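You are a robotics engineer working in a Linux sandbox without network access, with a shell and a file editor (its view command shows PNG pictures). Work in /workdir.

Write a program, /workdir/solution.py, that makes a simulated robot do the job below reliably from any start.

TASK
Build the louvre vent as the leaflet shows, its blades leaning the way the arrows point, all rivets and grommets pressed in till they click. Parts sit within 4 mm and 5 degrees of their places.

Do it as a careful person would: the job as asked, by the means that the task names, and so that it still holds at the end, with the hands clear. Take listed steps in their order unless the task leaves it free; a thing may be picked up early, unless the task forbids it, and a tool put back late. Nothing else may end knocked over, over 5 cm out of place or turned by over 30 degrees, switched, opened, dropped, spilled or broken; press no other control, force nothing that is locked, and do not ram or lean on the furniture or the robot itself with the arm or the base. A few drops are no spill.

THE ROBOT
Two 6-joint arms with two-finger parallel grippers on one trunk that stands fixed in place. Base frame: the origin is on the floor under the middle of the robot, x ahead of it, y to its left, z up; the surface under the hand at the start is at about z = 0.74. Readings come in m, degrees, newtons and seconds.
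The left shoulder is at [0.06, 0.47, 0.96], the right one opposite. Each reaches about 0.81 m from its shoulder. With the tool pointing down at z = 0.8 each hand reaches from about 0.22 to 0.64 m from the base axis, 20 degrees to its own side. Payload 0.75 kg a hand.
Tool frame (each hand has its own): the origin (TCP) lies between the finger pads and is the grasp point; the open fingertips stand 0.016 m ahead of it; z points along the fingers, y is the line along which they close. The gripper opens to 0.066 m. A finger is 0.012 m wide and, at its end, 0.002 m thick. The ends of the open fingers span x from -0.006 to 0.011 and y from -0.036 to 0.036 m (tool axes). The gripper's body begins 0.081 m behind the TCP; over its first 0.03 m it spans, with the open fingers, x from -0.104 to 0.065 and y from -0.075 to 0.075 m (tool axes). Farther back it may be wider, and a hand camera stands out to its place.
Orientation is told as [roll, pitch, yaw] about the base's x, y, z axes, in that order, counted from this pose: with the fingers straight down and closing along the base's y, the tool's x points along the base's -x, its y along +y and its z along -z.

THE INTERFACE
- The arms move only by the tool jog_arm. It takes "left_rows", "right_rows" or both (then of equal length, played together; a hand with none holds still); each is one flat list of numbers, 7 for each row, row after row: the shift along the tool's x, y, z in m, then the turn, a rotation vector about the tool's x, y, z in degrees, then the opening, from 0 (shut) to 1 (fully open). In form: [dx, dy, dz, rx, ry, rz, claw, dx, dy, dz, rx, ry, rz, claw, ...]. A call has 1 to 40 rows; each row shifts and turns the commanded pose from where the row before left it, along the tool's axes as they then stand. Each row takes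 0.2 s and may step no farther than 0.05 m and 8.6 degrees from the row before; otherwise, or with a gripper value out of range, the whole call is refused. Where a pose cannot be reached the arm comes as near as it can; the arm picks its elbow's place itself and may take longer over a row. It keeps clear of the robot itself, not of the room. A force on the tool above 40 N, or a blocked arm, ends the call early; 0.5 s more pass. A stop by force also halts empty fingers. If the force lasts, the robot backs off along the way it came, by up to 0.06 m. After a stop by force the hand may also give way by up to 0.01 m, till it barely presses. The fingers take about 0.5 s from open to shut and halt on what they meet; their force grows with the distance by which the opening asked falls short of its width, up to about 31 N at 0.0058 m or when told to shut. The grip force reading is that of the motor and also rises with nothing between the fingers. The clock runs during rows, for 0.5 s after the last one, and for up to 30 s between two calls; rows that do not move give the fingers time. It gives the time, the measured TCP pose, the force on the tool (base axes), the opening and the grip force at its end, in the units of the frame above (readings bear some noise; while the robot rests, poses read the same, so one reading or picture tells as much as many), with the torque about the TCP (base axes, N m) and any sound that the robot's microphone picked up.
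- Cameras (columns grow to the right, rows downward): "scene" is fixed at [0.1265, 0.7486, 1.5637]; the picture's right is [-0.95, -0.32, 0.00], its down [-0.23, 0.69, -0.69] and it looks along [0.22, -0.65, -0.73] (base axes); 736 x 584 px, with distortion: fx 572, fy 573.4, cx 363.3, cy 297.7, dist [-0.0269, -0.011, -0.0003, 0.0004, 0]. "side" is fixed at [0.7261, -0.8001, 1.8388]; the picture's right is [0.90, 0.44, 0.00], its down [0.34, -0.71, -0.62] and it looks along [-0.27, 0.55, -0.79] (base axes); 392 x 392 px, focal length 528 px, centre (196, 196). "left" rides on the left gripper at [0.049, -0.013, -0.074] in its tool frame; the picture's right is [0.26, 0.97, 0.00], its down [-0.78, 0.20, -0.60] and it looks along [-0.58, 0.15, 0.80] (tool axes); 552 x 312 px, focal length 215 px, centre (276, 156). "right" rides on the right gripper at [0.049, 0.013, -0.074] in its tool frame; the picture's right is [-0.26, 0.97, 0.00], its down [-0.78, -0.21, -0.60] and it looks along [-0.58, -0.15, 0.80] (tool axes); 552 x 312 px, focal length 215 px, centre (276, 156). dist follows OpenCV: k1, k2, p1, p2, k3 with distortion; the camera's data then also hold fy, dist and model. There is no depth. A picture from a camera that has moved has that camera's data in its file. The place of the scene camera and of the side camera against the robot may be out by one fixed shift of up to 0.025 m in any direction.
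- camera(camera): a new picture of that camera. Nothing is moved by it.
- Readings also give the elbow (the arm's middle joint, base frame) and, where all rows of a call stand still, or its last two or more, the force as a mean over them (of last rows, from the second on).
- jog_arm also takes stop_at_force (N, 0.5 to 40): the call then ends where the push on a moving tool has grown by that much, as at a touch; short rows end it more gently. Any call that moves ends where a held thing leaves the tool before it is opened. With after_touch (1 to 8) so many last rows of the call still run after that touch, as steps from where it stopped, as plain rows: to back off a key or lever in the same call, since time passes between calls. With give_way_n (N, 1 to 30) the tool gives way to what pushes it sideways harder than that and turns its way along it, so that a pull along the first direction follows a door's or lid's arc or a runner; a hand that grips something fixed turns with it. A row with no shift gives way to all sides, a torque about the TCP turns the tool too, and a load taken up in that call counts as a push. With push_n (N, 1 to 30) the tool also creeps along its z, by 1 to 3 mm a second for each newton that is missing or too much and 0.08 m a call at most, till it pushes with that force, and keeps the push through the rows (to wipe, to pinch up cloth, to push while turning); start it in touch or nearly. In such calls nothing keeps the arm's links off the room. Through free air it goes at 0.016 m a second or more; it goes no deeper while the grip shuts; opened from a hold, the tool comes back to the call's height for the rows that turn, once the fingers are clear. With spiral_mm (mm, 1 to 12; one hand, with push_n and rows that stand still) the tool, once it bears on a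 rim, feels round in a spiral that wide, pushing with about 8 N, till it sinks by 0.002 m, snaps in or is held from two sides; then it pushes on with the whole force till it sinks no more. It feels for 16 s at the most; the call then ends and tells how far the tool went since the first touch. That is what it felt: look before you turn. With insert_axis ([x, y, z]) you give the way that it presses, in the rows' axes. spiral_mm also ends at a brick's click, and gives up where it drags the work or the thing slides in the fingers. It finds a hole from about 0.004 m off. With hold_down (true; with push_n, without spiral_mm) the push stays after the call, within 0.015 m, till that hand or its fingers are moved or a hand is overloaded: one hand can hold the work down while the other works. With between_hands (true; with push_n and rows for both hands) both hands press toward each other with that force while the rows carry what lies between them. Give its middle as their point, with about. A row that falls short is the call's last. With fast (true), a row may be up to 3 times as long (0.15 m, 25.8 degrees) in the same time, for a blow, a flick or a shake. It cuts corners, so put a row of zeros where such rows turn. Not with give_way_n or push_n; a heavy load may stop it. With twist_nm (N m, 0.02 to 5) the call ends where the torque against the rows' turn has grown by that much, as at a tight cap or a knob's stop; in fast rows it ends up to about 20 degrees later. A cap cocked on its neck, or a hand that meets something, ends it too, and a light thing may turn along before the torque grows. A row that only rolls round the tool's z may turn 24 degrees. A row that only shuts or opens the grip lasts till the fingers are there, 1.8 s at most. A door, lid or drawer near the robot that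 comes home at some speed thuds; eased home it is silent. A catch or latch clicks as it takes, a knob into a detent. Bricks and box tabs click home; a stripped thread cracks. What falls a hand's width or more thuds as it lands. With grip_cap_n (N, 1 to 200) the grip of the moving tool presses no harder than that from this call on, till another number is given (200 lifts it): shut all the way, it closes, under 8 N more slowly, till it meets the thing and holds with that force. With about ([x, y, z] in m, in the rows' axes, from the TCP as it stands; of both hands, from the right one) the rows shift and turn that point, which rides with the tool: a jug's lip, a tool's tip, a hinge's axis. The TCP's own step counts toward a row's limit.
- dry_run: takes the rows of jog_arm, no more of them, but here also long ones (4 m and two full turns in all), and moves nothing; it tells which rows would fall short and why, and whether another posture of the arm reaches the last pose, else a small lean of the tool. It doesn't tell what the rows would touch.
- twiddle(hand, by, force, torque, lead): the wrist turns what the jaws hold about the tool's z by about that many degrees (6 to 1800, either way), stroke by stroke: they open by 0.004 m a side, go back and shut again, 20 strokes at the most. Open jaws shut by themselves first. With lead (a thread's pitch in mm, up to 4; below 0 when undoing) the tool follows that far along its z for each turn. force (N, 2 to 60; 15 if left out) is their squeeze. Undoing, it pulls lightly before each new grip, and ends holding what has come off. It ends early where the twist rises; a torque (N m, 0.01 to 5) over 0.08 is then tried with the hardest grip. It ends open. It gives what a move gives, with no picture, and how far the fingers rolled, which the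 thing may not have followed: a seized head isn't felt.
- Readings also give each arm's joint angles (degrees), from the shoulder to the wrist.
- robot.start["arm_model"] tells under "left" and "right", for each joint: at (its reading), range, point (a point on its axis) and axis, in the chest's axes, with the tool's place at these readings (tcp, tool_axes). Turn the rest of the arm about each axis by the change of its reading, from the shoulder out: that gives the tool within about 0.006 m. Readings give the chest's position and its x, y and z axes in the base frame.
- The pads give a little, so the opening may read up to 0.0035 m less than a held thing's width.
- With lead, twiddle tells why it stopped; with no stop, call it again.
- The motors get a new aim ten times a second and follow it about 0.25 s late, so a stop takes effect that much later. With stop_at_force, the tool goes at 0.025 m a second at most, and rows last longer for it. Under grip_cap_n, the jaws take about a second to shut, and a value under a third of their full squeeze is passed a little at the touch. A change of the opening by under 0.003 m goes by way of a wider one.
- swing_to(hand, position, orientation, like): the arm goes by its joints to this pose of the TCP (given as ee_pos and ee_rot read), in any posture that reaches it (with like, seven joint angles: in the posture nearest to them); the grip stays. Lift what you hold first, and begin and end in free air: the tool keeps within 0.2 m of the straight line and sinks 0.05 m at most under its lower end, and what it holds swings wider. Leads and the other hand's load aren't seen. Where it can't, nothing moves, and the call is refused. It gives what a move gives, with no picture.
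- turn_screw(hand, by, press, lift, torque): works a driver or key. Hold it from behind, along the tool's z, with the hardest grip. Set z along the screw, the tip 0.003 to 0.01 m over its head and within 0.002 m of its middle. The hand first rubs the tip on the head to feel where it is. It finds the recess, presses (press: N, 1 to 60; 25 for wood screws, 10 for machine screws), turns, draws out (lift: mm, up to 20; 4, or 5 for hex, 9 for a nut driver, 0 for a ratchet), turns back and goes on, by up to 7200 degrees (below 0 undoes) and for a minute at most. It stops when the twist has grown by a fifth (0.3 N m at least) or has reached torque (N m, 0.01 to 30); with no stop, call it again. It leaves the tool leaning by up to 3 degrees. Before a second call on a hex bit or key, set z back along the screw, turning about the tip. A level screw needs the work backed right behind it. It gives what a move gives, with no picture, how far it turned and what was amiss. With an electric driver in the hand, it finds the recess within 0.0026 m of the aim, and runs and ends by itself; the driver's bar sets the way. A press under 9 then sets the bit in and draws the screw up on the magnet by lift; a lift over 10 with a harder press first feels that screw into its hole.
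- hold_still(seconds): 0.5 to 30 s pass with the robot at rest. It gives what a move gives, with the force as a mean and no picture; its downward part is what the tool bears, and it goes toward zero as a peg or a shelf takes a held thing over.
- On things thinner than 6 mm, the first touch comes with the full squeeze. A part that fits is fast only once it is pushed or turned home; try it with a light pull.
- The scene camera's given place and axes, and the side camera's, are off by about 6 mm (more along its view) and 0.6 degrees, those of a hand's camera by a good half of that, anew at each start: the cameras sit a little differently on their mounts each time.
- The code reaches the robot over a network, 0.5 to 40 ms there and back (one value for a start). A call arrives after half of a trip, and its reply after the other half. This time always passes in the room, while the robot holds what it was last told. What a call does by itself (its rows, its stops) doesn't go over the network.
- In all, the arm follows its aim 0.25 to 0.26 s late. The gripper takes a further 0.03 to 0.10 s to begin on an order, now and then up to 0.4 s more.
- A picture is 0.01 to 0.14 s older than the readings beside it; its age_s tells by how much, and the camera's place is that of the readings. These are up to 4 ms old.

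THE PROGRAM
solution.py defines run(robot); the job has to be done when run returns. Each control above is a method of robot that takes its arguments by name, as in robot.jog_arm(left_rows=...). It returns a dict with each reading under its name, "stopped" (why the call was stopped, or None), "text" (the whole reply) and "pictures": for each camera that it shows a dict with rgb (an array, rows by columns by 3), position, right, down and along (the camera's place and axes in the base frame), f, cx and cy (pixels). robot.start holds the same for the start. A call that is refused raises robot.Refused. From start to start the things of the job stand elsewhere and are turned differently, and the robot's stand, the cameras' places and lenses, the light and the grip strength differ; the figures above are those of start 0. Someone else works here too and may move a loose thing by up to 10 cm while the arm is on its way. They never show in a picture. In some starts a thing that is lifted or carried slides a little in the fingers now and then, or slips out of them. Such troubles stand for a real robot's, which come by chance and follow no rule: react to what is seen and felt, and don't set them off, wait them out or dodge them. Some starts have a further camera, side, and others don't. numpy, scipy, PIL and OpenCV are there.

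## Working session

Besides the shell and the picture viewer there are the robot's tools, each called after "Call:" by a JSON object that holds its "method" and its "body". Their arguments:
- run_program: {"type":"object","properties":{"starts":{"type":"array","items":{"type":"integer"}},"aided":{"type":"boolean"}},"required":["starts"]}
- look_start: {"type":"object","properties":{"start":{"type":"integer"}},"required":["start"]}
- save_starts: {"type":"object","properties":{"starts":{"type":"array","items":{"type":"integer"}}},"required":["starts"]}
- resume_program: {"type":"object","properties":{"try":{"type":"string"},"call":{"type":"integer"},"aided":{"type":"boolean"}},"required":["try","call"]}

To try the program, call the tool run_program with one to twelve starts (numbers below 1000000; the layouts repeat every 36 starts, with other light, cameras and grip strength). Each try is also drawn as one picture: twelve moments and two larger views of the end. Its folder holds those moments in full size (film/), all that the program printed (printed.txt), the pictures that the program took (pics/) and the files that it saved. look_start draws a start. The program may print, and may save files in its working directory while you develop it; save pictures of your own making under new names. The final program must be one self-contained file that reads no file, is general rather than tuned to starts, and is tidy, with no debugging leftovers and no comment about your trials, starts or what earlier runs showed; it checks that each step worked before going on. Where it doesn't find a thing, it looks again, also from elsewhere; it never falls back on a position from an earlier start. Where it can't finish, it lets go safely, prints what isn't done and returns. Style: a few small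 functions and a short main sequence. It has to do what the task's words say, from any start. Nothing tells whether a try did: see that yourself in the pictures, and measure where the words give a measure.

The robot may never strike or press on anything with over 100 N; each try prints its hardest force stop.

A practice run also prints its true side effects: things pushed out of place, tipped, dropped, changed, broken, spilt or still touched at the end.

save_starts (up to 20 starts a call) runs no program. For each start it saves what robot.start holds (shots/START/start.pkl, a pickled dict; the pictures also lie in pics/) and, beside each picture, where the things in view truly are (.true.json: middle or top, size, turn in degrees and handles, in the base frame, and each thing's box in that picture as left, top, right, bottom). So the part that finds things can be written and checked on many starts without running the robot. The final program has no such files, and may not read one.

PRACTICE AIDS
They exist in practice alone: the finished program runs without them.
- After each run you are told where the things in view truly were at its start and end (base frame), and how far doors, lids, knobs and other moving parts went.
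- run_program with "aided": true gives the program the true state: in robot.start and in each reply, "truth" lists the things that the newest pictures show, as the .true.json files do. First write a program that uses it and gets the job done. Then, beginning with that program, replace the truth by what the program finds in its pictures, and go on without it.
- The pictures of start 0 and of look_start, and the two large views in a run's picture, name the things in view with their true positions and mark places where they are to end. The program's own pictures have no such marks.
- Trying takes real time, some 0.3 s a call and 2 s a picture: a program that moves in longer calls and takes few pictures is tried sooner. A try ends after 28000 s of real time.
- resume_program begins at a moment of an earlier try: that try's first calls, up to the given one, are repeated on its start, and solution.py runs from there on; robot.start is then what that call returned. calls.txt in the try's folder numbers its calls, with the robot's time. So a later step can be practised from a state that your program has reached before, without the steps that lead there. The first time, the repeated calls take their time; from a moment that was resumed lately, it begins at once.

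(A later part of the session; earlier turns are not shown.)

```bash
cd /workdir && cat src/a_geom.py src/c_match.py src/d_kin.py
```

```text
import itertools

import cv2
import numpy as np
from scipy.optimize import least_squares
from scipy.spatial.transform import Rotation

MM = 1e-3
DEG = np.pi / 180
X, Y, Z = np.eye(3)
SIGNS = list(itertools.product((-1, 1), repeat=2))


# ---------------------------------------------------------------- poses

def unit(v):
    return np.asarray(v, float) / np.linalg.norm(v)


def turn(vector):
    return Rotation.from_rotvec(vector).as_matrix()


def pose(place=(0, 0, 0), axes=np.eye(3)):
    T = np.eye(4)
    T[:3, :3], T[:3, 3] = axes, place
    return T


def shift(x=0.0, y=0.0, z=0.0):
    return pose((x, y, z))


def spin(axis, degrees):
    return pose(axes=turn(np.asarray(axis) * degrees * DEG))


def inv(T):
    return pose(-T[:3, :3].T @ T[:3, 3], T[:3, :3].T)


def carry(T, points):
    return np.asarray(points) @ T[:3, :3].T + T[:3, 3]


def nudge(twist):
    """The pose made of a shift and a rotation vector."""
    return pose(twist[:3], turn(twist[3:]))


def gap(A, B):
    """The shift and rotation vector that lead from pose A to pose B, in A's axes."""
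    D = inv(A) @ B
    return np.r_[D[:3, 3], Rotation.from_matrix(D[:3, :3]).as_rotvec()]


def adjoint(T):
    """Takes a small twist from the frame T into the frame that T is given in."""
    R = T[:3, :3]
    return np.block([[R, np.cross(T[:3, 3], R.T).T], [np.zeros((3, 3)), R]])


def moved_doubt(T, doubt):
    return adjoint(T) @ doubt @ adjoint(T).T


def doubt_of(mm, degrees):
    """A pose's covariance from its spreads along and about the axes."""
    return np.diag(np.r_[np.ones(3) * mm * MM, np.ones(3) * degrees * DEG] ** 2)


def heading(v):
    return np.arctan2(v[1], v[0]) / DEG


def wrap(degrees, period=360):
    return (degrees + period / 2) % period - period / 2


# ---------------------------------------------------------------- matching outlines to pictures

FOCAL, CENTRE, SIZE = 215.3, np.array([275.5, 155.5]), (552, 312)


def project(points):
    return FOCAL * points[..., :2] / np.maximum(points[..., 2:], 1e-3) + CENTRE


class Shape:
    """A rigid thing: the short straight pieces of its edges, and boxes that hide what is behind them."""

    def __init__(self):
        self.edges, self.boxes = np.zeros((0, 2, 3)), np.zeros((0, 2, 3))

    def path(self, points, closed=False, piece=8):
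        points = np.array(points, float)
        for a, b in zip(points, np.roll(points, -1, 0) if closed else points[1:]):
            cuts = np.linspace(a, b, int(np.linalg.norm(b - a) / piece) + 2) * MM
            self.edges = np.r_[self.edges, np.stack([cuts[:-1], cuts[1:]], 1)]
        return self

    def rect(self, xs, ys, z):
        return self.path([(xs[i], ys[j], z) for i, j in ((0, 0), (0, 1), (1, 1), (1, 0))], closed=True)

    def ring(self, x, y, z, radius):
        angles = np.arange(10) * np.pi / 5
        return self.path([(x + 1.04 * radius * np.cos(a), y + 1.04 * radius * np.sin(a), z) for a in angles], closed=True)

    def solid(self, xs, ys, zs):
        self.boxes = np.r_[self.boxes, [np.sort([xs, ys, zs]).T * MM]]
        return self

    def block(self, xs, ys, zs):
        for x, y in itertools.product(xs, ys):
            self.path([(x, y, zs[0]), (x, y, zs[1])])
        return self.rect(xs, ys, zs[0]).rect(xs, ys, zs[1]).solid(xs, ys, zs)

    def seen_from(self, eye):
        return self

    def surface(self):
        """Points along the edges of the shape's boxes."""
        shares = [share for share in itertools.product(np.linspace(0, 1, 5), repeat=3) if np.isin(share, (0, 1)).sum() > 1]
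        return np.concatenate([low + np.array(shares) * (high - low) for low, high in self.boxes])

    def distance(self, points):
        """How far the nearest of these points lies from the shape's boxes."""
        outside = np.maximum(self.boxes[:, 0] - points[:, None], points[:, None] - self.boxes[:, 1])
        return (np.linalg.norm(np.maximum(outside, 0), axis=2) + np.minimum(outside.max(2), 0)).min()

    def hides(self, T, points):
        """Which camera-frame points lie behind this shape at the camera-frame pose T."""
        if not len(self.boxes) or not len(points):
            return np.zeros(len(points), bool)
        eye = inv(T)[:3, 3]
        rays = (carry(inv(T), points) - eye + 1e-12)[:, None]
        a, b = (self.boxes[:, 0] + 1e-4 - eye) / rays, (self.boxes[:, 1] - 1e-4 - eye) / rays
        enter, leave = np.minimum(a, b).max(2), np.maximum(a, b).min(2)
        return ((enter < leave) & (leave > 0) & (enter < 0.992)).any(1)


class Probes:
    """Edge evidence in a picture, sampled across each visible piece of a shape."""

    def __init__(self, image, blocked, shape, T, others, reach):
        ends = carry(T, shape.edges)
        middle = ends.mean(1)
        pixel, along = project(middle), np.diff(project(ends), axis=1)[:, 0]
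        length = np.linalg.norm(along, axis=1)
        keep = np.flatnonzero((ends[..., 2].min(1) > 0.015) & (length > 1.5) & (pixel > 1).all(1) & (pixel < np.subtract(SIZE, 2)).all(1))
        keep = keep[~blocked[tuple(pixel[keep].round().astype(int).T[::-1])]]
        for other, place in [(shape, T), *others]:
            keep = keep[~other.hides(place, middle[keep])]
        self.index, self.reach, self.count = keep, reach, len(keep)
        if not self.count:
            return
        self.pixel, middle, along, length = pixel[keep], middle[keep], along[keep], length[keep]
        self.normal = along[:, ::-1] * [1, -1] / length[:, None]
        self.weight = np.minimum(1, length / 10)
        slope = FOCAL / middle[:, 2:] * np.c_[self.normal, -(self.normal * middle[:, :2]).sum(1) / middle[:, 2]] @ T[:3, :3]
        self.jacobian = np.c_[slope, np.cross(shape.edges[keep].mean(1), slope)]
        self.evidence = self.sample(image, blocked, along)

    def sample(self, image, blocked, along):
        """Log odds of an edge at each half pixel across each piece."""
        across = np.arange(-2 * self.reach - 1, 2 * self.reach + 2) / 2
        grid = (self.pixel[:, None, None] + np.linspace(-0.4, 0.4, 5)[:, None, None] * along[:, None, None]
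                + across[:, None] * self.normal[:, None, None]).astype(np.float32).reshape(-1, len(across), 2)
        strips = cv2.remap(image, grid, None, cv2.INTER_CUBIC, borderMode=cv2.BORDER_REPLICATE).reshape(self.count, 5, -1, 3).mean(1)
        unseen = cv2.remap(blocked.view(np.uint8), grid[2::5], None, cv2.INTER_NEAREST, borderValue=1)[:, 1:-1] > 0
        strength = np.linalg.norm(strips[:, 2:] - strips[:, :-2], axis=2)
        nearby = cv2.dilate(strength, np.ones((1, 5)))
        odds = np.minimum(strength / 0.03, 6) ** 1.5 * (strength / (nearby + 1e-6)) ** 4
        return np.where(unseen, 0, np.log((0.3 + odds) / (0.6 + cv2.blur(odds, (41, 1), borderType=cv2.BORDER_REFLECT))))

    def score(self, twists, table):
        spot = np.clip(2 * (twists @ self.jacobian.T + self.reach) + 0.5, 0, 4 * self.reach).astype(int)
        return table[np.arange(self.count), spot] @ self.weight

    def search(self, start, doubt, random):
        """The twist, within its doubt, that lays most pieces on edges: a swarm that narrows step by step."""
        root, stiffness = np.linalg.cholesky(doubt), np.linalg.inv(doubt)
        sight = (self.jacobian.T * self.weight) @ self.jacobian / self.weight.sum()
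        swarm, blur = start + random.standard_normal((2500, 6)) @ root.T, self.reach / 5
        while True:
            width = 2 * int(blur) + 1
            table = cv2.GaussianBlur(cv2.dilate(self.evidence, np.ones((1, width))), (0, 0), blur + 0.3, sigmaY=1e-3)
            merit = 0.3 * self.score(swarm, table) - 0.5 * ((swarm - start) @ stiffness * (swarm - start)).sum(1)
            best = swarm[np.argsort(-merit)[:50]]
            if blur < 0.5:
                return best[0]
            step = np.linalg.cholesky(np.linalg.inv(4 * stiffness + 3 * sight / blur ** 2))
            swarm, blur = np.r_[best, np.repeat(best, 14, 0) + random.standard_normal((700, 6)) @ step.T], blur * 0.72

    def nearest_edges(self):
        """For each piece, the offset of the edge next to it and how far to trust it."""
        across = np.arange(-2 * self.reach, 2 * self.reach + 1) / 2
        belief = np.exp(self.evidence - 0.5 * (across / 1.0) ** 2) * (self.evidence > 0)
        peak = across[belief.argmax(1)]
        belief = belief * (np.abs(across - peak[:, None]) < 1.1)
        total = belief.sum(1)
        return belief @ across / (total + 1e-9), self.weight * total / (total + 2)


def match(image, blocked, shape, prior, doubt, others=()):
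    """Fits a shape's camera-frame pose. Gives the pose, its doubt and the share of edges that were found."""
    T, left, random = prior, doubt + doubt_of(0.01, 0.01), np.random.default_rng(0)
    doubt = left
    for round_ in range(5):
        probes = Probes(image, blocked, shape, T, others, 4)
        if probes.count < 8:
            return prior, doubt, 0.0
        if round_ < 2:
            spread = np.sqrt(np.percentile((probes.jacobian @ left * probes.jacobian).sum(1), 70))
            probes = Probes(image, blocked, shape, T, others, int(np.clip(3 * spread + 2, 4, 45)))
            T, left = T @ nudge(probes.search(np.zeros(6), left, random)), left / 9 + doubt_of(0.2, 0.05)
            continue
        offset, trust = probes.nearest_edges()
        weighted, stiffness = probes.jacobian.T * trust, np.linalg.inv(doubt)
        left = np.linalg.inv(stiffness + weighted @ probes.jacobian)
        T = T @ nudge(left @ (weighted @ offset + stiffness @ gap(T, prior)))
    return T, left, trust.sum() / (probes.weight.sum() + 3)


def edge_image(rgb):
    """Log brightness and two colour ratios, in which edges weigh alike under any light."""
    red, green, blue = np.log(cv2.GaussianBlur(rgb.astype(np.float32), (0, 0), 0.6) + 14).transpose(2, 0, 1)
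    return np.dstack([(red + green + blue) / 3, 1.4 * (red - blue), 1.4 * (green - (red + blue) / 2)])


def sweep(image, blocked, shape, poses):
    """Scores many camera-frame poses by how well the shape's edges run along those of the picture."""
    slope = cv2.Sobel(image, -1, 1, 0) + 1j * cv2.Sobel(image, -1, 0, 1)
    field = np.where(blocked, 0, (slope ** 2).sum(2) / ((np.abs(slope) ** 2).sum(2) + 0.3 ** 2))
    field = np.pad(cv2.GaussianBlur(field.real, (0, 0), 2) + 1j * cv2.GaussianBlur(field.imag, (0, 0), 2), 1)
    edges, scores = shape.edges[::len(shape.edges) // 150 + 1].astype(np.float32), []
    for batch in np.array_split(poses.astype(np.float32), len(poses) // 2000 + 1):
        ends = project((edges.reshape(-1, 3) @ batch[:, :3, :3].transpose(0, 2, 1) + batch[:, None, :3, 3]).reshape(len(batch), -1, 2, 3))
        column, row = np.clip(ends.mean(2) + 1.5, 0, np.add(SIZE, 1)).astype(int).transpose(2, 0, 1)
        along = (ends[:, :, 1] - ends[:, :, 0]) @ [1, -1j] + 1e-9
        scores.append(-(field[row, column] * (along / np.abs(along)) ** 2).real.mean(1))
    return np.concatenate(scores)


# ---------------------------------------------------------------- the arm's geometry

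SHOULDERS = {"left": np.array([0.06, 0.47, 0.96]), "right": np.array([0.06, -0.47, 0.96])}
UPPER, FORE, HAND, BEND = 0.30585, 0.3, 0.2, 11.227 * DEG
DOWN = np.diag([-1.0, 1.0, -1.0])
LOWEST, HIGHEST = np.array([[-100, -70, 22, -110, 14, -170], [100, 66, 160, 110, 120, 170]]) * DEG
FRICTION = np.array([0.14, 1.1, 0.42, 0.12, 0.25, 0.28]) * DEG
STIFFNESS = np.array([145, 350, 330, 70, 300, 40])
SAG_PER_LEVER = np.array([0, 2.6, 1.4, 8, 2, 0]) * DEG
MOUNTS = {"left": nudge(np.r_[np.array([48.63, -12.87, -73.52]) * MM, np.array([-31.18, -23.98, 72.41]) * DEG]),
          "right": nudge(np.r_[np.array([48.58, 12.83, -74.2]) * MM, np.array([-25.67, -33.38, 100.76]) * DEG])}
FULL_OPENING, FINGERTIP = 66.2 * MM, np.array([3.7, 0, 15]) * MM


def chain(hand, q):
    """The tool's pose at the joint angles q, and how it moves (in its own axes) with each joint."""
    side = 1 if hand == "right" else -1
    T, joints = pose(SHOULDERS[hand]), []
    for axis, angle, length in zip((side * Z, Y, Y, side * Z, Y, side * Z), q + [0, BEND, -BEND, 0, 0, 0], (0, UPPER, FORE, 0, HAND, 0)):
        joints.append((T[:3, 3], T[:3, :3] @ axis))
        T = T @ pose(axes=turn(axis * angle)) @ shift(z=length)
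    places, axes = np.array(joints).transpose(1, 0, 2)
    return T, np.c_[np.cross(axes, T[:3, 3] - places) @ T[:3, :3], axes @ T[:3, :3]].T


def joints_for(hand, T):
    """The elbow-up joint angles for a tool pose; the arm is straight if the pose is too far."""
    side = 1 if hand == "right" else -1
    wrist = carry(T, -HAND * Z) - SHOULDERS[hand]
    elbow = np.arccos(np.clip((wrist @ wrist - UPPER ** 2 - FORE ** 2) / (2 * UPPER * FORE), -1, 1))
    waist = np.arctan2(wrist[1], wrist[0])
    shoulder = np.arctan2(np.hypot(*wrist[:2]), wrist[2]) - np.arctan2(FORE * np.sin(elbow), UPPER + FORE * np.cos(elbow))
    W = (turn(waist * Z) @ turn((shoulder + elbow) * Y)).T @ T[:3, :3]
    roll, pitch, twist = np.arctan2(W[1, 2], W[0, 2]), np.arccos(np.clip(W[2, 2], -1, 1)), np.arctan2(W[2, 1], -W[2, 0])
    return np.array([side * waist, shoulder - BEND, elbow + BEND, side * roll, pitch, side * twist])


def hand_pose(place, yaw=0, lean=0, toward=0):
    """Fingers down and turned by yaw, then leaning by so many degrees so that they point to the heading toward."""
    across = np.array([np.sin(toward * DEG), -np.cos(toward * DEG), 0])
    return pose(place, turn(across * lean * DEG) @ turn(Z * yaw * DEG) @ DOWN)


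def sag(hand, q):
    """How far the arm's weight draws each joint from its command."""
    T, jacobian = chain(hand, q)
    return -SAG_PER_LEVER * (jacobian.T @ np.r_[T[2, :3], np.cross([-0.01, 0, -0.11], T[2, :3])])


def finger_corners(opening, side):
    """One finger's cross sections, from the tip to its root."""
    sections = ((15, -1.2, 8.6, 0, 2), (0, -6.5, 11.5, 1.5, 10), (-20, -14, 16, 3.6, 20.5),
                (-42, -21.7, 20.5, 5.8, 32), (-52, -24, 30, 7, 38), (-62, -25, 30, 7, 38))
    return np.array([[(x * MM, side * (opening / 2 + y * MM), z * MM) for x in section[:2] for y in section[2:]] for z, *section in sections])


def hand_points(opening):
    """Points on the fingers, the gripper's body and its cameras."""
    body = [(x, y, z) for xs, ys, zs in (((-20, 20), range(-75, 76, 25), (-65, -85)), ((45, 65), (-25, 0, 25), (-64, -85)),
                                         ((-104, -80, -55), (-25, 0, 25), (-85, -125))) for x in xs for y in ys for z in zs]
    fingers = np.array([finger_corners(opening, side) for side in (-1, 1)])
    return np.r_[fingers.reshape(-1, 3), (fingers[:, 1:] + fingers[:, :-1]).reshape(-1, 3) / 2, np.array(body) * MM]


def finger_outline(opening):
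    """The edges of both fingers, as the hand's camera sees them when they are open."""
    outline = Shape()
    for side in (-1, 1):
        for line in (((-17.4, 4.5, -30), (-1.2, 0, 15), (8.6, 0, 15)), ((8.6, 1.9, 15), (15.8, 16.9, -20)),
                     ((-7.7, 4.5, -30), (2, 2.1, -2.1), (8, 4.5, -30))):
            outline.path([(x, side * (opening / MM / 2 + y), z) for x, y, z in line], piece=4)
    return outline


def finger_mask(mount, opening):
    mask = np.zeros(SIZE[::-1], np.uint8)
    for side in (-1, 1):
        pixels = project(carry(inv(mount), finger_corners(opening, side)))
        for pair in zip(pixels, pixels[1:]):
            cv2.fillConvexPoly(mask, cv2.convexHull(np.concatenate(pair).round().astype(np.int32)), 1)
    return cv2.dilate(mask, np.ones((5, 5), np.uint8)) > 0
```

```bash
cd /workdir && cat src/e_shapes.py src/f_belief.py
```

```text
# ---------------------------------------------------------------- the kit's shapes (mm; x away from the robot, z up from each foot)

TABLE = -12 * MM
GROMMET_HOLES = [shift(x * 55 * MM, y * 122.3 * MM, 8 * MM) for x, y in SIGNS]
RIVET_HOLES = [shift(x * 94 * MM, y * 62.2 * MM, 63 * MM) for x, y in SIGNS]
SLOT_LEAN = 36


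def room_shape():
    """The table and the robot's platform with the arms' feet, in the base frame."""
    room = Shape().solid((250, 1000), (-900, 900), (700, 740)).solid((-200, 190), (-650, 650), (760, 835))
    for s in (-1, 1):
        room.solid((-40, 150), (s * 380, s * 560), (835, 1000))
    return room


def board_shape():
    board = Shape().rect((-245.2, 123.3), (-399, 398), 0).solid((-245.2, 123.3), (-399, 398), (-12, 0))
    board.block((-225.2, -130), (166.5, 381), (0, 13.5))
    for k in range(4):
        board.ring(-150, 189.5 + 55 * k, 13.5, 3.1)
    for s in (-1, 1):
        board.block((-230, -135), (s * 47.6, s * 61.8), (0, 14)).block((-235, -50), (-285 + s * 62.7, -285 + s * 76.9), (0, 14))
    for s, t in SIGNS:
        board.path([(s * x, t * y, 5.8) for x, y in ((64, 140.1), (64, 151.8), (98.1, 151.8), (98.1, 114.6), (86.5, 114.6))])
    return board


def housing_shape(arrows=-1):
    housing = Shape().rect((-103.5, 103.5), (-95.5, 95.5), 60).rect((-82, 82), (-92.6, 92.6), 60).rect((-69, 69), (-78.5, 78.5), 4)
    for s in (-1, 1):
        housing.solid((s * 82, s * 85.3), (-95.5, 95.5), (0, 60)).solid((-85, 85), (s * 92.6, s * 95.5), (0, 60))
        housing.solid((s * 82, s * 103.5), (-95.5, 95.5), (57, 60)).solid((-85.5, 85.5), (s * 92.6, s * 139), (0, 8))
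        housing.solid((s * 69, s * 82), (-92.6, 92.6), (0, 4)).solid((-82, 82), (s * 78.5, s * 92.6), (0, 4))
        housing.rect((-85.5, 85.5), (s * 95.5, s * 139), 8).rect((-25.2, 25.2), (s * 106.2, s * 130.8), 8)
        arrow = ((21.5, 0), (2, 9.3), (2, 3.2), (-21.3, 3.2), (-21.3, -3.2), (2, -3.2), (2, -9.3))
        housing.path([(arrows * x, s * 118.5 + y, 8) for x, y in arrow], closed=True)
        housing.path([(s * 85.3, -95.5, 0), (s * 85.3, 95.5, 0)])
    for s, t in SIGNS:
        housing.ring(s * 55, t * 122.3, 8, 4.3).ring(s * 94, t * 62.2, 60, 3).path([(s * 85.3, t * 95.5, 8), (s * 85.3, t * 95.5, 57)])
    return housing


def comb_shape():
    """Lengthwise along y, with the tops of its slots leaning to -y."""
    outline, slope = [(-77.5, 0), (-80.5, 3), (-80.5, 46)], np.tan(SLOT_LEAN * DEG)
    for y in -71.8 + 24 * np.arange(6):
        outline += [(y, 46), (y + 28 * slope, 18), (y + 28 * slope + 4.1, 18), (y + 6, 43.4), (y + 6, 46)]
    outline += [(80.5, 46), (80.5, 3), (77.5, 0)]
    comb = Shape().solid((-5.3, 5.3), (-80.5, 80.5), (0, 46))
    for x in (-5.3, 5.3):
        comb.path([(x, y, z) for y, z in outline], closed=True)
    for y in [y for y, z in outline if z == 46]:
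        comb.path([(-5.3, y, 46), (5.3, y, 46)])
    return comb


def blade_shape():
    """Lengthwise along y, standing on the edge that has the ears."""
    blade = Shape().solid((-1.3, 1.3), (-90, 90), (0, 30)).solid((-1.3, 1.3), (-72, 72), (0, 46))
    for x in (-1.3, 1.3):
        blade.path([(x, y, z) for y, z in ((-90, 0), (-90, 30), (-72, 30), (-72, 46), (72, 46), (72, 30), (90, 30), (90, 0))], closed=True)
    return blade


def screen_shape():
    screen = Shape().rect((-76.5, 76.5), (-90.2, 90.2), 3).solid((-76.5, 76.5), (-90.2, 90.2), (0, 3))
    for s in (-1, 1):
        screen.rect((-66, 66), (s * 6.6, s * 79.5), 3)
    return screen.block((-19.5, 19.5), (-5, 5), (3, 17.5))


def frame_shape():
    frame = Shape().rect((-105.7, 105.7), (-98.2, 98.2), 12).rect((-78, 78), (-74, 74), 12).block((80, 84), (-40, 40), (12, 36))
    for s in (-1, 1):
        frame.solid((s * 78, s * 105.7), (-98.2, 98.2), (9, 12)).solid((-105.7, 105.7), (s * 74, s * 98.2), (9, 12))
        frame.solid((-105.7, 105.7), (s * 96, s * 98.2), (0, 12))
    for s, t in SIGNS:
        frame.ring(s * 94, t * 62.2, 12, 3.2)
    return frame


class Pin(Shape):
    """A round head on a stem; its origin lies under the head. Its outline depends on where it is seen from."""

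    def __init__(self, radius, height, stem_radius, stem):
        super().__init__()
        self.radius, self.height, self.stem_radius, self.stem = radius, height, stem_radius, stem
        for r, zs in ((radius, (0, height)), (stem_radius, (-stem, 0))):
            self.solid((-0.8 * r, 0.8 * r), (-0.8 * r, 0.8 * r), zs)

    def seen_from(self, eye):
        outline, facing = Shape(), np.arctan2(eye[1], eye[0])
        outline.boxes = self.boxes
        for r, zs in ((self.radius, (0, self.height)), (self.stem_radius, (-self.stem, 0))):
            half = np.arccos(min(r * MM / np.hypot(*eye[:2]), 1))
            for z, outward in zip(zs, (-1, 1)):
                angles = facing + (np.linspace(-np.pi, np.pi, 15) if outward * (eye[2] - z * MM) > 0 else np.linspace(-half, half, 7))
                outline.path(np.c_[1.02 * r * np.cos(angles), 1.02 * r * np.sin(angles), z + 0 * angles])
            for angle in (facing - half, facing + half):
                outline.path([(r * np.cos(angle), r * np.sin(angle), z) for z in zs], piece=5)
        return outline


GROMMET, RIVET = Pin(9, 8, 4, 8), Pin(7.5, 11, 3, 11)


# ---------------------------------------------------------------- what is known, and how surely

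class Belief:
    """A Kalman filter over unknowns of six numbers each: poses, and the errors of joint readings."""

    def __init__(self):
        self.guesses, self.doubt = [], np.zeros((0, 0))

    def linearise(self, function):
        T, slopes = function(), np.zeros((6, len(self.doubt)))
        for guess in self.guesses:
            value = guess.value
            guess.bump(np.arange(1, 7) * 1e-4)
            matters = np.abs(function() - T).max() > 1e-9
            for k in range(6 * matters):
                guess.value = value
                guess.bump(np.eye(6)[k] * 1e-5)
                slopes[:, guess.slot.start + k] = gap(T, function()) / 1e-5
            guess.value = value
        return T, slopes

    def update(self, slopes, before, change, after):
        """Takes in that a pose with these slopes moved by change, and its doubt from before to after."""
        gain = self.doubt @ slopes.T @ np.linalg.inv(before)
        self.doubt = self.doubt - gain @ (before - after) @ gain.T
        self.doubt = (self.doubt + self.doubt.T) / 2
        for guess in self.guesses:
            guess.bump(gain[guess.slot] @ change)


class Guess:
    def __init__(self, belief, value, doubt):
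        self.belief, self.slot = belief, slice(len(belief.doubt), len(belief.doubt) + 6)
        belief.guesses.append(self)
        belief.doubt = np.pad(belief.doubt, (0, 6))
        self.reset(value, doubt)

    def reset(self, value, doubt):
        self.value = value
        self.fade(0, doubt)

    def fade(self, keep, doubt):
        self.belief.doubt[self.slot] *= keep
        self.belief.doubt[:, self.slot] *= keep
        self.belief.doubt[self.slot, self.slot] += doubt

    def bump(self, change):
        self.value = self.value + change if self.value.ndim == 1 else self.value @ nudge(change)


class Thing:
    """A part of the kit. Its place is told in the frame of what carries it: another thing, a hand or the room."""

    def __init__(self, cell, name, shape, carrier, place, doubt):
        self.name, self.shape, self.carrier, self.place = name, shape, carrier, Guess(cell.belief, place, doubt)
        cell.things.append(self)

    def pose(self):
        return self.carrier.pose() @ self.place.value if self.carrier else self.place.value

    def hand_over(self, carrier, doubt, place=None):
        self.place.reset(inv(carrier.pose()) @ self.pose() if place is None else place, doubt)
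        self.carrier = carrier


class View:
    """One picture from a hand's camera."""

    def __init__(self, arm):
        picture = arm.cell.robot.camera(camera=arm.hand)["pictures"][arm.hand]
        axes = Rotation.from_matrix(np.array([picture[key] for key in ("right", "down", "along")]).T).as_matrix()
        arm.note(pose(picture["position"], axes) @ inv(MOUNTS[arm.hand]))
        self.arm, self.cell, self.rgb, self.image = arm, arm.cell, picture["rgb"], edge_image(picture["rgb"])
        self.blocked = finger_mask(arm.mount.value, arm.opening)

    def place_of(self, thing):
        return inv(self.arm.eye()) @ thing.pose()

    def fit(self, shape, function, others=(), least=0.45):
        """Matches a shape that is expected at the camera-frame pose function(), and learns from it if it is there."""
        belief = self.cell.belief
        prior, slopes = belief.linearise(function)
        before = slopes @ belief.doubt @ slopes.T + doubt_of(0.2, 0.1)
        T, after, quality = match(self.image, self.blocked, shape.seen_from(inv(prior)[:3, 3]), prior, before, others)
        if quality > least:
            belief.update(slopes, before, gap(prior, T), after)
        return quality

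    def sees(self, thing, least=0.45):
        others = [(other.shape, self.place_of(other)) for other in self.cell.things if other is not thing]
        return self.fit(thing.shape, lambda: self.place_of(thing), others, least) > least

    def finds(self, thing, places, doubt):
        """Tries the likeliest of many places on the thing's carrier."""
        base, tried = self.place_of(thing) @ inv(thing.place.value), []
        order = np.argsort(-sweep(self.image, self.blocked, thing.shape, base @ places))
        while len(order) and len(tried) < 6:
            T, _, quality = match(self.image, self.blocked, thing.shape, base @ places[order[0]], doubt + doubt_of(3, 1.5))
            tried.append((quality, order[0]))
            order = order[np.abs(places[order] - places[order[0]])[:, :3].reshape(-1, 12) @ np.tile([0.05, 0.05, 0.05, 1], 3) > 0.02]
        quality, best = max(tried)
        if quality > 0.55:
            thing.place.reset(places[best], doubt)
        return quality > 0.55 and self.sees(thing)


def flat_places(middle, reach, yaws, step=0.005):
    """A grid of poses round the pose middle, shifted and turned in the level plane."""
    shifts = [shift(x, y) for x in np.arange(-reach[0], reach[0] + 1e-6, step) for y in np.arange(-reach[1], reach[1] + 1e-6, step)]
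    turned = [pose(middle[:3, 3], turn(Z * yaw * DEG) @ middle[:3, :3]) for yaw in yaws]
    return (np.array(shifts)[:, None] @ np.array(turned)).reshape(-1, 4, 4)
```

```bash
cd /workdir && cat src/g_arm.py src/h_cell.py src/i_hold.py body.py debug.py dv.py
```

```text
# ---------------------------------------------------------------- moving an arm

class Trouble(Exception):
    """A step did not go as it should."""


def raised(T, mm):
    return shift(z=mm * MM) @ T


class Arm:
    def __init__(self, cell, hand):
        self.cell, self.hand, self.side = cell, hand, 1 if hand == "left" else -1
        self.claw, self.q, self.aim, self.held, self.bias = 1.0, None, None, None, np.zeros(6)
        self.offsets = Guess(cell.belief, np.zeros(6), np.diag((np.array([1.2, 0.6, 0.8, 3, 1.5, 1.8]) * DEG) ** 2))
        self.flex = Guess(cell.belief, np.zeros(6), doubt_of(0.8, 0.2))
        self.mount = Guess(cell.belief, MOUNTS[hand], doubt_of(3, 0.35))
        self.read(cell.robot.start)

    def read(self, reply):
        axes = Rotation.from_euler("xyz", reply[self.hand + "_ee_rot"], degrees=True).as_matrix() @ DOWN
        self.note(pose(reply[self.hand + "_ee_pos"], axes))
        self.opening, self.force = reply[self.hand + "_opening"], np.array(reply[self.hand + "_wrist_force"])

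    def note(self, T):
        """Takes a reading of the tool's pose. What was learnt of the arm's flex fades as its posture changes."""
        q = joints_for(self.hand, T)
        keep = 1 if self.q is None else np.exp(-np.abs(q - self.q) @ [2, 2, 1.5, 1, 1, 0.7])
        self.q, self.flex.value = q, self.flex.value * keep
        self.flex.fade(keep, (1 - keep ** 2) * doubt_of(0.8, 0.2))

    def pose(self, q=None):
        """Where the tool truly is when the joints read q."""
        return chain(self.hand, (self.q if q is None else q) + self.offsets.value)[0] @ nudge(self.flex.value)

    def eye(self):
        return self.pose() @ self.mount.value

    def joints(self, T):
        return joints_for(self.hand, T @ inv(nudge(self.flex.value))) - self.offsets.value

    def margin(self, T):
        """Degrees that the joints have to spare at this pose."""
        q = self.joints(T)
        return np.minimum(q - LOWEST, HIGHEST - q).min() / DEG

    def command(self, q):
        return chain(self.hand, np.clip(q - sag(self.hand, q), LOWEST - 4 * DEG, HIGHEST + 3.7 * DEG))[0]

    def swing(self, q):
        """Goes to these joint readings through free air, and so makes the commanded pose known."""
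        T = self.command(q)
        self.cell.take(self.cell.robot.swing_to(hand=self.hand, position=T[:3, 3].tolist(), like=np.insert(q / DEG, 2, 0).tolist(),
                                                orientation=Rotation.from_matrix(T[:3, :3] @ DOWN).as_euler("xyz", degrees=True).tolist()))
        self.aim, self.adrift = T, False

    def send(self, aims, **options):
        """Plays commanded poses, one a row. Tells whether they all ran."""
        rows = []
        for T in aims:
            step = gap(self.aim, T)
            for left in range(int(max(np.linalg.norm(step[:3]) / 0.047, np.linalg.norm(step[3:]) / DEG / 8.4)) + 1, 0, -1):
                step = gap(self.aim, T) / left
                rows.append([*step[:3], *step[3:] / DEG, self.claw])
                self.aim = self.aim @ nudge(step)
        for first in range(0, len(rows), 40):
            reply = self.cell.take(self.cell.robot.jog_arm(**{self.hand + "_rows": np.ravel(rows[first:first + 40]).tolist()}, **options))
            if reply["stopped"] or "short by" in reply["text"]:
                self.aim, self.adrift = chain(self.hand, self.q)[0], True
                return False
        return True

    def follow(self, path, push=(0, 0, 0), rest=True):
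        """Runs through joint readings, leading each joint by its friction and by what the push (N) needs."""
        T, jacobian = chain(self.hand, self.q)
        lead = self.bias + jacobian[:3].T @ (push @ T[:3, :3]) / STIFFNESS
        steps = np.diff([self.q, *path], axis=0) + lead - self.bias
        aims = [self.command(q + lead + FRICTION * np.clip(step / (0.05 * DEG), -1, 1)) for q, step in zip(path, steps)]
        return self.send(aims + [aims[-1]] + rest * [aims[-1], self.command(path[-1] + self.bias)])

    def line(self, start, end, speed):
        way = gap(start, end)
        count = int(max(np.linalg.norm(way[:3]), np.linalg.norm(way[3:]) / 4) / (0.2 * speed)) + 1
        return [self.joints(start @ nudge(way * share)) for share in np.arange(1, count + 1) / count]

    def glide(self, T, speed=0.06, **options):
        return self.follow(self.line(self.pose(), T, speed), **options)

    def error(self, T, point=FINGERTIP):
        way = gap(self.pose() @ pose(point), T @ pose(point))
        return max(np.linalg.norm(way[:3]), 0.06 * np.linalg.norm(way[3:]))

    def settle(self, T, within=0.9, tries=6):
        """Corrects the pose in free air till it is within so many mm."""
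        for attempt in range(tries):
            if self.error(T) < within * MM * (1 + attempt / 8):
                break
            self.glide(T)
            self.bias = np.clip(self.bias + 0.5 * (self.joints(T) - self.q), -0.6 * DEG, 0.6 * DEG)

    def room(self, T, opening=None, ignore=()):
        """The gap between the hand, with what it holds, and everything else."""
        points = hand_points(self.opening if opening is None else opening)
        if self.held:
            points = np.r_[points, carry(self.held.place.value, self.held.shape.surface())]
        return self.cell.clearance(carry(T, points), ignore)

    def travel(self, T):
        """Goes up, across and down to a pose, as low as is safe."""
        self.cell.park(other for other in self.cell.arms if other is not self)
        start = self.pose()
        for height in max(start[2, 3], T[2, 3]) + np.arange(0, 0.2, 0.02):
            ends = [shift(z=height - end[2, 3]) @ end for end in (start, T)]
            first, last = [np.clip(self.joints(end), LOWEST, HIGHEST) for end in ends]
            count = int(np.abs((last - first) / DEG / [3, 3, 5, 7, 7, 7.5]).max() * 1.2) + 1
            across = [first + (last - first) * share for share in np.interp(np.arange(1, count + 1) / count, (0, 0.15, 0.85, 1), (0, 0.08, 0.92, 1))]
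            if all(self.room(self.pose(q)) > 12 * MM for q in across[::2]):
                break
        if self.adrift:
            self.glide(ends[0])
            self.swing(first)
        path = self.line(self.pose(), ends[0], 0.1) + across + self.line(ends[1], T, 0.1)
        self.bias = self.bias * [0, 0.5, 0, 0, 0, 0]
        self.follow(np.clip(path, LOWEST - 2 * DEG, HIGHEST + 2 * DEG))
        self.parked = False

    def grip(self, width, **options):
        self.claw = float(np.clip(width / FULL_OPENING, 0, 1))
        self.send([self.aim] * 3, **options)

    def look(self, *things):
        """Takes a picture and finds the camera's place by the housing and the board. Tells whether these things are where they are thought to be."""
        self.view = View(self)
        for landmark in sorted((self.cell.housing, self.cell.board), key=lambda thing: np.linalg.norm(self.view.place_of(thing)[:3, 3])):
            self.view.sees(landmark)
        return all([self.view.sees(thing) for thing in things])


# ---------------------------------------------------------------- the work place

class Cell:
    def __init__(self, robot):
        self.robot, self.belief, self.things, self.clicks = robot, Belief(), [], 0
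        self.left, self.right = self.arms = Arm(self, "left"), Arm(self, "right")
        self.board = Thing(self, "board", board_shape(), None, shift(0.57, -0.02, 0.752), doubt_of([100, 100, 4], [0.1, 0.1, 5]))
        self.room = Thing(self, "room", room_shape(), None, np.eye(4), np.zeros((6, 6)))
        self.housing = Thing(self, "housing", housing_shape(), self.board, np.eye(4), doubt_of([0.6, 0.6, 0.1], [0.02, 0.02, 0.3]))

        def part(name, shape, x, y, z, mm, degrees):
            return Thing(self, name, shape, self.board, pose(np.array([x, y, z]) * MM), doubt_of(mm, degrees))

        self.grommets = [part("grommet", GROMMET, -205, 189.5 + 55 * k, 16, [0.8, 0.8, 0.5], 0.5) for k in range(4)]
        self.screen = part("screen", screen_shape(), 42, -285.5, 0, [3, 3, 0.2], [0.1, 0.1, 1])
        self.combs = [part("comb", comb_shape(), x, -0.5, 0, [0.6, 2, 0.2], [0.1, 0.7, 0.3]) for x in (-155, -210)]
        self.blades = [part("blade", blade_shape(), -65 - 31 * k, -285.5, 0, [0.6, 2, 0.2], [0.1, 1.5, 0.3]) for k in range(6)]

    def clearance(self, points, ignore=()):
        things = [thing for thing in self.things if thing not in ignore and thing.carrier not in self.arms]
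        return min(thing.shape.distance(carry(inv(thing.pose()), points)) for thing in things)

    def park(self, arms):
        for arm in arms:
            if not arm.parked:
                arm.parked = True
                others = [other for other in self.arms if other is not arm and not other.parked]
                for other in others:
                    other.parked = True
                arm.travel(hand_pose((0.36, arm.side * 0.42, 0.98), -arm.side * 20, 10))
                arm.parked = True
                for other in others:
                    other.parked = False

    def take(self, reply):
        for arm in self.arms:
            arm.read(reply)
        self.clicks += "click" in reply["text"]
        return reply


def find_housing(cell):
    """Looks with each hand till it has found the housing, and learns the places of the hands' cameras from the fingers."""
    for arm, side in zip(cell.arms, (1, -1)):
        arm.swing(joints_for(arm.hand, hand_pose((0.36, side * 0.17, 1.02), 0, 25)))
        arm.parked = False
    for arm in cell.arms:
        view = View(arm)
        view.blocked[:] = False
        view.fit(finger_outline(arm.opening), lambda: inv(arm.mount.value))
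    whole = Shape()
    whole.edges, whole.boxes = cell.housing.shape.edges, cell.housing.shape.boxes
    board, cell.board.shape = cell.board.shape, whole
    for arm in cell.arms:
        view = View(arm)
        others, cell.things = cell.things, []
        found = view.finds(cell.board, flat_places(cell.board.pose(), (0.14, 0.2), range(-12, 13, 4), 0.006), doubt_of([10, 10, 3], [0.1, 0.1, 3]))
        cell.things = others
        if found:
            break
    cell.board.shape = board
    for arm in cell.arms:
        arm.look()


# ---------------------------------------------------------------- picking up and putting down

def grasp_at(mm, depth, lean=0, yaw=0):
    """The tool's pose in a part's frame, with the fingertips so deep beyond the point mm, leaning about their closing line."""
    return hand_pose(np.array(mm) * MM, yaw, 0) @ spin(Y, -lean) @ pose(Z * depth * MM - FINGERTIP)


def rate(arm, T, opening, ignore):
    """How well the hand can take a pose: below zero it cannot."""
    margin = min(arm.margin(T), arm.margin(raised(T, 30)))
    if margin < 0:
        return margin
    room = arm.room(T, opening, ignore) / MM
    level = abs(T[2, 1]) / DEG
    return min(margin, 6) + min(room, 6) - 0.02 * abs(arm.joints(T)[5] / DEG) / 10 if room > 0 else room


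def pick(arm, thing, grasp, width, hover=15):
    target = lambda mm=0: raised(thing.pose() @ grasp, mm)
    arm.claw = (width + 13 * MM) / FULL_OPENING
    arm.travel(target(hover + 30))
    if not arm.look(thing):
        raise Trouble("lost")
    arm.settle(target(hover), 2)
    arm.look(thing)
    arm.settle(target(hover), 1.2)
    arm.glide(target(), 0.03)
    arm.settle(target())
    arm.look(thing)
    arm.settle(target())
    arm.grip(0)
    place = inv(arm.pose()) @ thing.pose()
    thing.hand_over(arm, moved_doubt(inv(place), doubt_of([1, 0.4, 1], [1, 1.5, 0.7])), place)
    arm.held = thing
def run(robot):
    cell=Cell(robot);find_housing(cell);say('board',cell.board.pose()[:3,3]*1e3)
    L,R=cell.arms;B=cell.board.pose;a=L
    def best(P,G,op,ig): return max((P@spin(Z,az) for az in range(0,360,15)),key=lambda T:rate(a,T@G,op,ig))
    def rel(tag,goal): say(tag,show6(gap(goal,a.held.pose())),'F',a.force,'op',round(a.opening*1e3,1),'clicks',cell.clicks)
    t=min([t for t in robot.start['truth'] if 'rivet' in t['name']],key=lambda t:t['centre'][1])
    riv=Thing(cell,'rivet',RIVET,cell.board,pose([*(np.array(t['centre'][:2])-[.525,-.03]),.011]),doubt_of([3,3,.2],.3))
    for pin,hole,lean,G in((cell.grommets[0],lambda:cell.housing.pose()@GROMMET_HOLES[1],15,grasp_at((0,0,6),3,15)),
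            (riv,lambda:B()@shift(-.15,.2445,.0135),25,grasp_at((0,0,7.5),4,25)),(cell.grommets[1],lambda:cell.housing.pose()@GROMMET_HOLES[3],25,grasp_at((0,0,6),3,25))):
        w=2*pin.shape.radius*MM
        S=inv(pin.pose())@best(pin.pose(),G,w+.013,[pin]);say('pick rate',rate(a,pin.pose()@S@G,w+.013,[pin]),a.joints(pin.pose()@S@G)/DEG)
        pick(a,pin,S@G,w);truth_of(cell,pin,(0,0,0));say('gripped',a.opening*1e3,show6(gap(inv(S@G),pin.place.value)))
        a.look(pin);a.glide(raised(a.pose(),30),.05);a.look(pin);truth_of(cell,pin,(0,0,0))
        a.held=None;S2=inv(hole())@best(hole(),G,w+.004,[pin])@inv(S);a.held=pin
        goal=lambda mm=0:raised(hole()@S2,mm);tool=lambda mm=0:goal(mm)@inv(pin.place.value);st=pin.shape.stem
        say('place',a.joints(tool())/DEG)
        a.travel(tool(40));a.look(pin);a.settle(tool(st+4),1.5);a.look(pin);rel('hover',goal());truth_of(cell,pin,(0,0,0));a.settle(tool(st+2),.6);a.look(pin);rel('hover',goal())
        a.glide(tool(st-3),.015,rest=False);rel('in3',goal());a.look(pin);rel('seen',goal())
        a.glide(tool(0),.015,rest=False);rel('in',goal())
        c=cell.clicks
        for f in(4,8,12,16,20,25) if pin is not riv else (3,):
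            a.glide(tool(0),.1,push=(0,0,-f),rest=False);rel(f'push{f}',goal())
            if cell.clicks>c:break
        a.look(pin);rel('seen',goal());truth_of(cell,pin,(0,0,0));a.glide(a.pose());a.grip(w+.008);a.held=None;pin.hand_over(cell.board,doubt_of(1,2));a.glide(raised(a.pose(),25));a.look(pin);say('end',show6(gap(goal(),pin.pose())));truth_of(cell,pin,(0,0,0))


# ================================================================ development hooks
import pickle, time, traceback
np.set_printoptions(precision=1, suppress=True, linewidth=220)
LOG, TXT, FITS, NP = [], [], [], [0]
def say(*a):
    TXT.append(' '.join(str(x) for x in a))
def show6(e): return np.r_[e[:3] * 1e3, e[3:] / DEG].round(1)
class Spy:
    def __init__(s, robot): s.r = robot; s.start = robot.start; s.Refused = robot.Refused; s.n = 0; s.truth = robot.start.get('truth'); s.t = 0
    def __getattr__(s, name):
        def call(**k):
            s.n += 1
            try: r = getattr(s.r, name)(**k)
            except s.r.Refused as e: say('REFUSED', s.n, name, e); LOG.append((name, k, str(e))); raise
            LOG.append((name, k, {a: (b if a != 'pictures' else {c: {u: v for u, v in p.items() if u != 'rgb'} for c, p in b.items()}) for a, b in r.items()}))
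            s.t = r.get('t', s.t)
            if name == 'camera': NP[0] += 1; s.truth = r.get('truth')
            else:
                extra = [l for l in r['text'].split('\n') if not l.startswith(('t:', 'left_', 'right_', 'chest', 'left joints', 'right joints'))]
                if extra or r['stopped']: say(f'  ! call {s.n} t{s.t}', r['stopped'], ' | '.join(extra)[:300])
            return r
        return call
_fit = View.fit
def fit(self, shape, function, others=(), least=0.45):
    a = function(); q = _fit(self, shape, function, others, least); b = function()
    name = next((t.name for t in self.cell.things if t.shape is shape), '-')
    FITS.append((NP[0], self.arm.hand, name, q, a, b, self.arm.opening, self.arm.mount.value, shape.seen_from(inv(b)[:3, 3]).edges if name in ('-', 'rivet', 'grommet') else None))
    if q > 0: say(f'    pic {NP[0]} {self.arm.hand[0]} {name} q{q:.2f}', show6(gap(a, b)))
    return q
View.fit = fit
def truth_of(cell, thing, centre):
    p = carry(thing.pose(), np.array(centre) * MM)
    T = [t for t in cell.robot.truth or [] if thing.name in t['name']]
    if T:
        t = min(T, key=lambda t: np.linalg.norm(t['centre'] - p)); say('  truth', thing.name, (t['centre'] - p) * 1e3, t['yaw'], t['tilt'])
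def guarded(main):
    def run(robot):
        t0 = time.process_time(); spy = Spy(robot)
        try: main(spy)
        except Exception: say(traceback.format_exc()); print(traceback.format_exc()[-600:])
        open('log.txt', 'w').write('\n'.join(TXT) + '\n')
        pickle.dump(({k: v for k, v in robot.start.items() if k != 'pictures'}, LOG, FITS), open('log.pkl', 'wb'))
        print('calls', spy.n, 'pics', NP[0], 'sim', spy.t, 'cpu', round(time.process_time() - t0))
    return run
import pickle,glob,json,sys,time,build
exec(build.core)
np.set_printoptions(precision=2,suppress=True,linewidth=200)
_d=open('/workdir/dev.py').read();exec(_d[_d.index('def campose'):])
def load(run):
    d=glob.glob(f'/workdir/runs/*{run}*')[0];start,LOG,FITS=pickle.load(open(d+'/log.pkl','rb'))
    pics=[f for f in sorted(glob.glob(d+'/pics/*.png'),key=lambda f:int(f.split('/')[-1].split('_')[0])) if not f.split('/')[-1].startswith('000_')]
    return d,start,LOG,FITS,[None]+pics
def rgb_of(f): return cv2.imread(f)[:,:,::-1].copy()
def aims(LOG):
    A={}
    for n,(name,k,r) in enumerate(LOG):
        if isinstance(r,str): continue
        if name=='swing_to': A[k['hand']]=pose(k['position'],Rotation.from_euler('xyz',k['orientation'],degrees=True).as_matrix()@DOWN)
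        for h in('left','right'):
            for row in np.reshape(k.get(h+'_rows',[]),(-1,7)): A[h]=A[h]@nudge(np.r_[row[:3],row[3:6]*DEG])
        yield n+1,name,k,r,dict(A)
```

```bash
cd /workdir && cat dev.py mont.py truth.py && ls runs runs/009* runs/009*/pics | head -100
```

```text
import pickle,time
exec(open('src/a_geom.py').read()+open('src/c_match.py').read())
np.set_printoptions(precision=2,suppress=True,linewidth=200)
def campose(c):
    U,_,V=np.linalg.svd(np.array([c['right'],c['down'],c['along']]).T); return pose(c['position'],U@V)
def toolpose(h,r): return pose(r[h+'_ee_pos'],Rotation.from_euler('xyz',r[h+'_ee_rot'],degrees=True).as_matrix()@np.diag([-1.,1,-1]))
def roughmask(h):
    m=np.zeros((312,552),np.uint8)
    for poly in([(205,118),(216,140),(185,312),(0,312),(0,200)],[(335,82),(552,92),(552,312),(450,312),(335,112)]):
        poly=np.array(poly)
        if h=='left': poly[:,0]=552-poly[:,0]
        cv2.fillPoly(m,[poly],1)
    return m>0
def draw(rgb,items,blocked=None,s=2,gamma=.75,others=()):
    im=cv2.resize((255*(rgb[:,:,::-1]/255.)**gamma).astype(np.uint8),None,fx=s,fy=s,interpolation=cv2.INTER_CUBIC)
    if blocked is None: blocked=np.zeros(rgb.shape[:2],bool)
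    img=np.zeros(rgb.shape,np.float32)
    for k,(S,T) in enumerate(items):
        pr=Probes(img,blocked,S,T,list(others)+[it for j,it in enumerate(items) if j!=k],4)
        for e in project(carry(T,S.edges[pr.index])):
            a,b=(e+.5)*s-.5; a,b=a*.8+b*.2,a*.2+b*.8
            cv2.line(im,tuple((a*16).astype(int).tolist()),tuple((b*16).astype(int).tolist()),[(0,255,0),(255,0,255),(255,255,0),(0,0,255)][k%4],1,cv2.LINE_AA,4)
    return im
def sheet(ims,cols,out='tmp/a.png'):
    ims=list(ims)
    while len(ims)%cols: ims.append(np.zeros_like(ims[0]))
    cv2.imwrite(out,np.vstack([np.hstack(ims[r:r+cols]) for r in range(0,len(ims),cols)]))
def rectify(rgb,T,o,u,v,ur,vr,s=4,gamma=.6,grid=10):
    "T body->camera; plane through o (mm) spanned by u,v"
    uu,vv=np.meshgrid(np.arange(ur[0],ur[1],1/s),np.arange(vr[1],vr[0],-1/s))
    P=(np.array(o)+uu[...,None]*np.array(u)+vv[...,None]*np.array(v))*MM
    im=cv2.remap((255*(rgb[:,:,::-1]/255.)**gamma).astype(np.uint8),project(carry(T,P)).astype(np.float32),None,cv2.INTER_CUBIC)
    for a in range(int(np.ceil(ur[0]/grid))*grid,int(ur[1]),grid):
        for b in range(int(np.ceil(vr[0]/grid))*grid,int(vr[1]),grid):
            cv2.circle(im,(int((a-ur[0])*s),int((vr[1]-b)*s)),1,(0,255,0),-1)
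        if a%(2*grid)==0: cv2.putText(im,str(a),(int((a-ur[0])*s)-10,12),0,.4,(255,255,255),1)
    for b in range(int(np.ceil(vr[0]/grid))*grid,int(vr[1]),grid):
        if b%(2*grid)==0: cv2.putText(im,str(b),(0,int((vr[1]-b)*s)+4),0,.4,(255,255,255),1)
    return im
def stack(ims,out='tmp/a.png',axis=0):
    w=max(i.shape[1-axis] for i in ims)
    ims=[cv2.copyMakeBorder(i,0,(w-i.shape[0])*axis,0,(w-i.shape[1])*(1-axis),0) for i in ims]
    im=np.concatenate(ims,axis); cv2.imwrite(out,im); return im
import sys,cv2,numpy as np,os
# mont.py out cols scale files...
out=sys.argv[1];cols=int(sys.argv[2]);s=float(sys.argv[3]);fs=sys.argv[4:]
ims=[]
for f in fs:
    im=cv2.imread(f); im=cv2.resize(im,None,fx=s,fy=s,interpolation=cv2.INTER_CUBIC if s>1 else cv2.INTER_AREA)
    cv2.putText(im,os.path.basename(f)[:-4],(3,14),0,0.5,(0,255,255),1); ims.append(im)
h=max(i.shape[0] for i in ims);w=max(i.shape[1] for i in ims)
ims=[cv2.copyMakeBorder(i,0,h-i.shape[0],0,w-i.shape[1],0) for i in ims]
while len(ims)%cols: ims.append(np.zeros_like(ims[0]))
cv2.imwrite(out,np.vstack([np.hstack(ims[r:r+cols]) for r in range(0,len(ims),cols)]))
import json,glob,pickle,numpy as np
def things(s):
    out=[]
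    for f in glob.glob(f'/workdir/shots/{s}/pics/*.true.json'):
        for t in json.load(open(f))['things']:
            if not any(o['name']==t['name'] and o['centre']==t['centre'] for o in out): out.append(t)
    return out
if __name__=='__main__':
  for s in range(36):
    T=things(s)
    d=pickle.load(open(f'shots/{s}/start.pkl','rb'))
    names=sorted(set(t['name'] for t in T))
    print('START',s,list(d['pictures']),d['left_ee_pos'],d['right_ee_pos'],d['chest position'], np.round(d['pictures']['scene']['position'],2))
    for n in names:
        L=[t for t in T if t['name']==n]
        if n=='louvre blade': L=sorted(L,key=lambda t:t['centre'][0]); L=[L[0],L[-1]]
        print('  ',n[:12],' '.join(f"{t['centre'][0]:.3f},{t['centre'][1]:.3f},{t['centre'][2]:.3f}/{t['yaw']:.0f}"+(f"t{t['tilt']}" if t['tilt'] else '') for t in L))
runs:
003_start0
004_start34
005_start4
006_start15
006_start18
006_start21
006_start7
007_start7
008_start15
009_start15

runs/009_start15:
calls.txt
film
film.png
log.pkl
log.txt
pics
printed.txt
solution.py

runs/009_start15/pics:
000_left.json
000_left.png
000_right.json
000_right.png
000_scene.json
000_scene.png
000_side.json
000_side.png
003_left.json
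003_left.png
004_right.json
004_right.png
005_left.json
005_left.png
006_left.json
006_left.png
008_right.json
008_right.png
013_left.json
013_left.png
016_left.json
016_left.png
027_left.json
027_left.png
030_left.json
030_left.png
032_left.json
032_left.png
035_left.json
035_left.png
037_left.json
037_left.png
043_left.json
043_left.png
045_left.json
045_left.png
055_left.json
055_left.png
060_left.json
060_left.png
062_left.json
062_left.png
065_left.json
065_left.png
068_left.json
068_left.png
072_left.json
072_left.png
074_left.json
074_left.png
077_left.json
077_left.png
079_left.json
079_left.png
084_left.json
084_left.png
086_left.json
086_left.png
090_left.json
090_left.png
094_left.json
094_left.png
097_left.json
097_left.png
099_left.json
099_left.png
105_left.json
105_left.png
110_left.json
110_left.png
112_left.json
112_left.png
115_left.json
115_left.png
117_left.json
117_left.png
119_left.json
```

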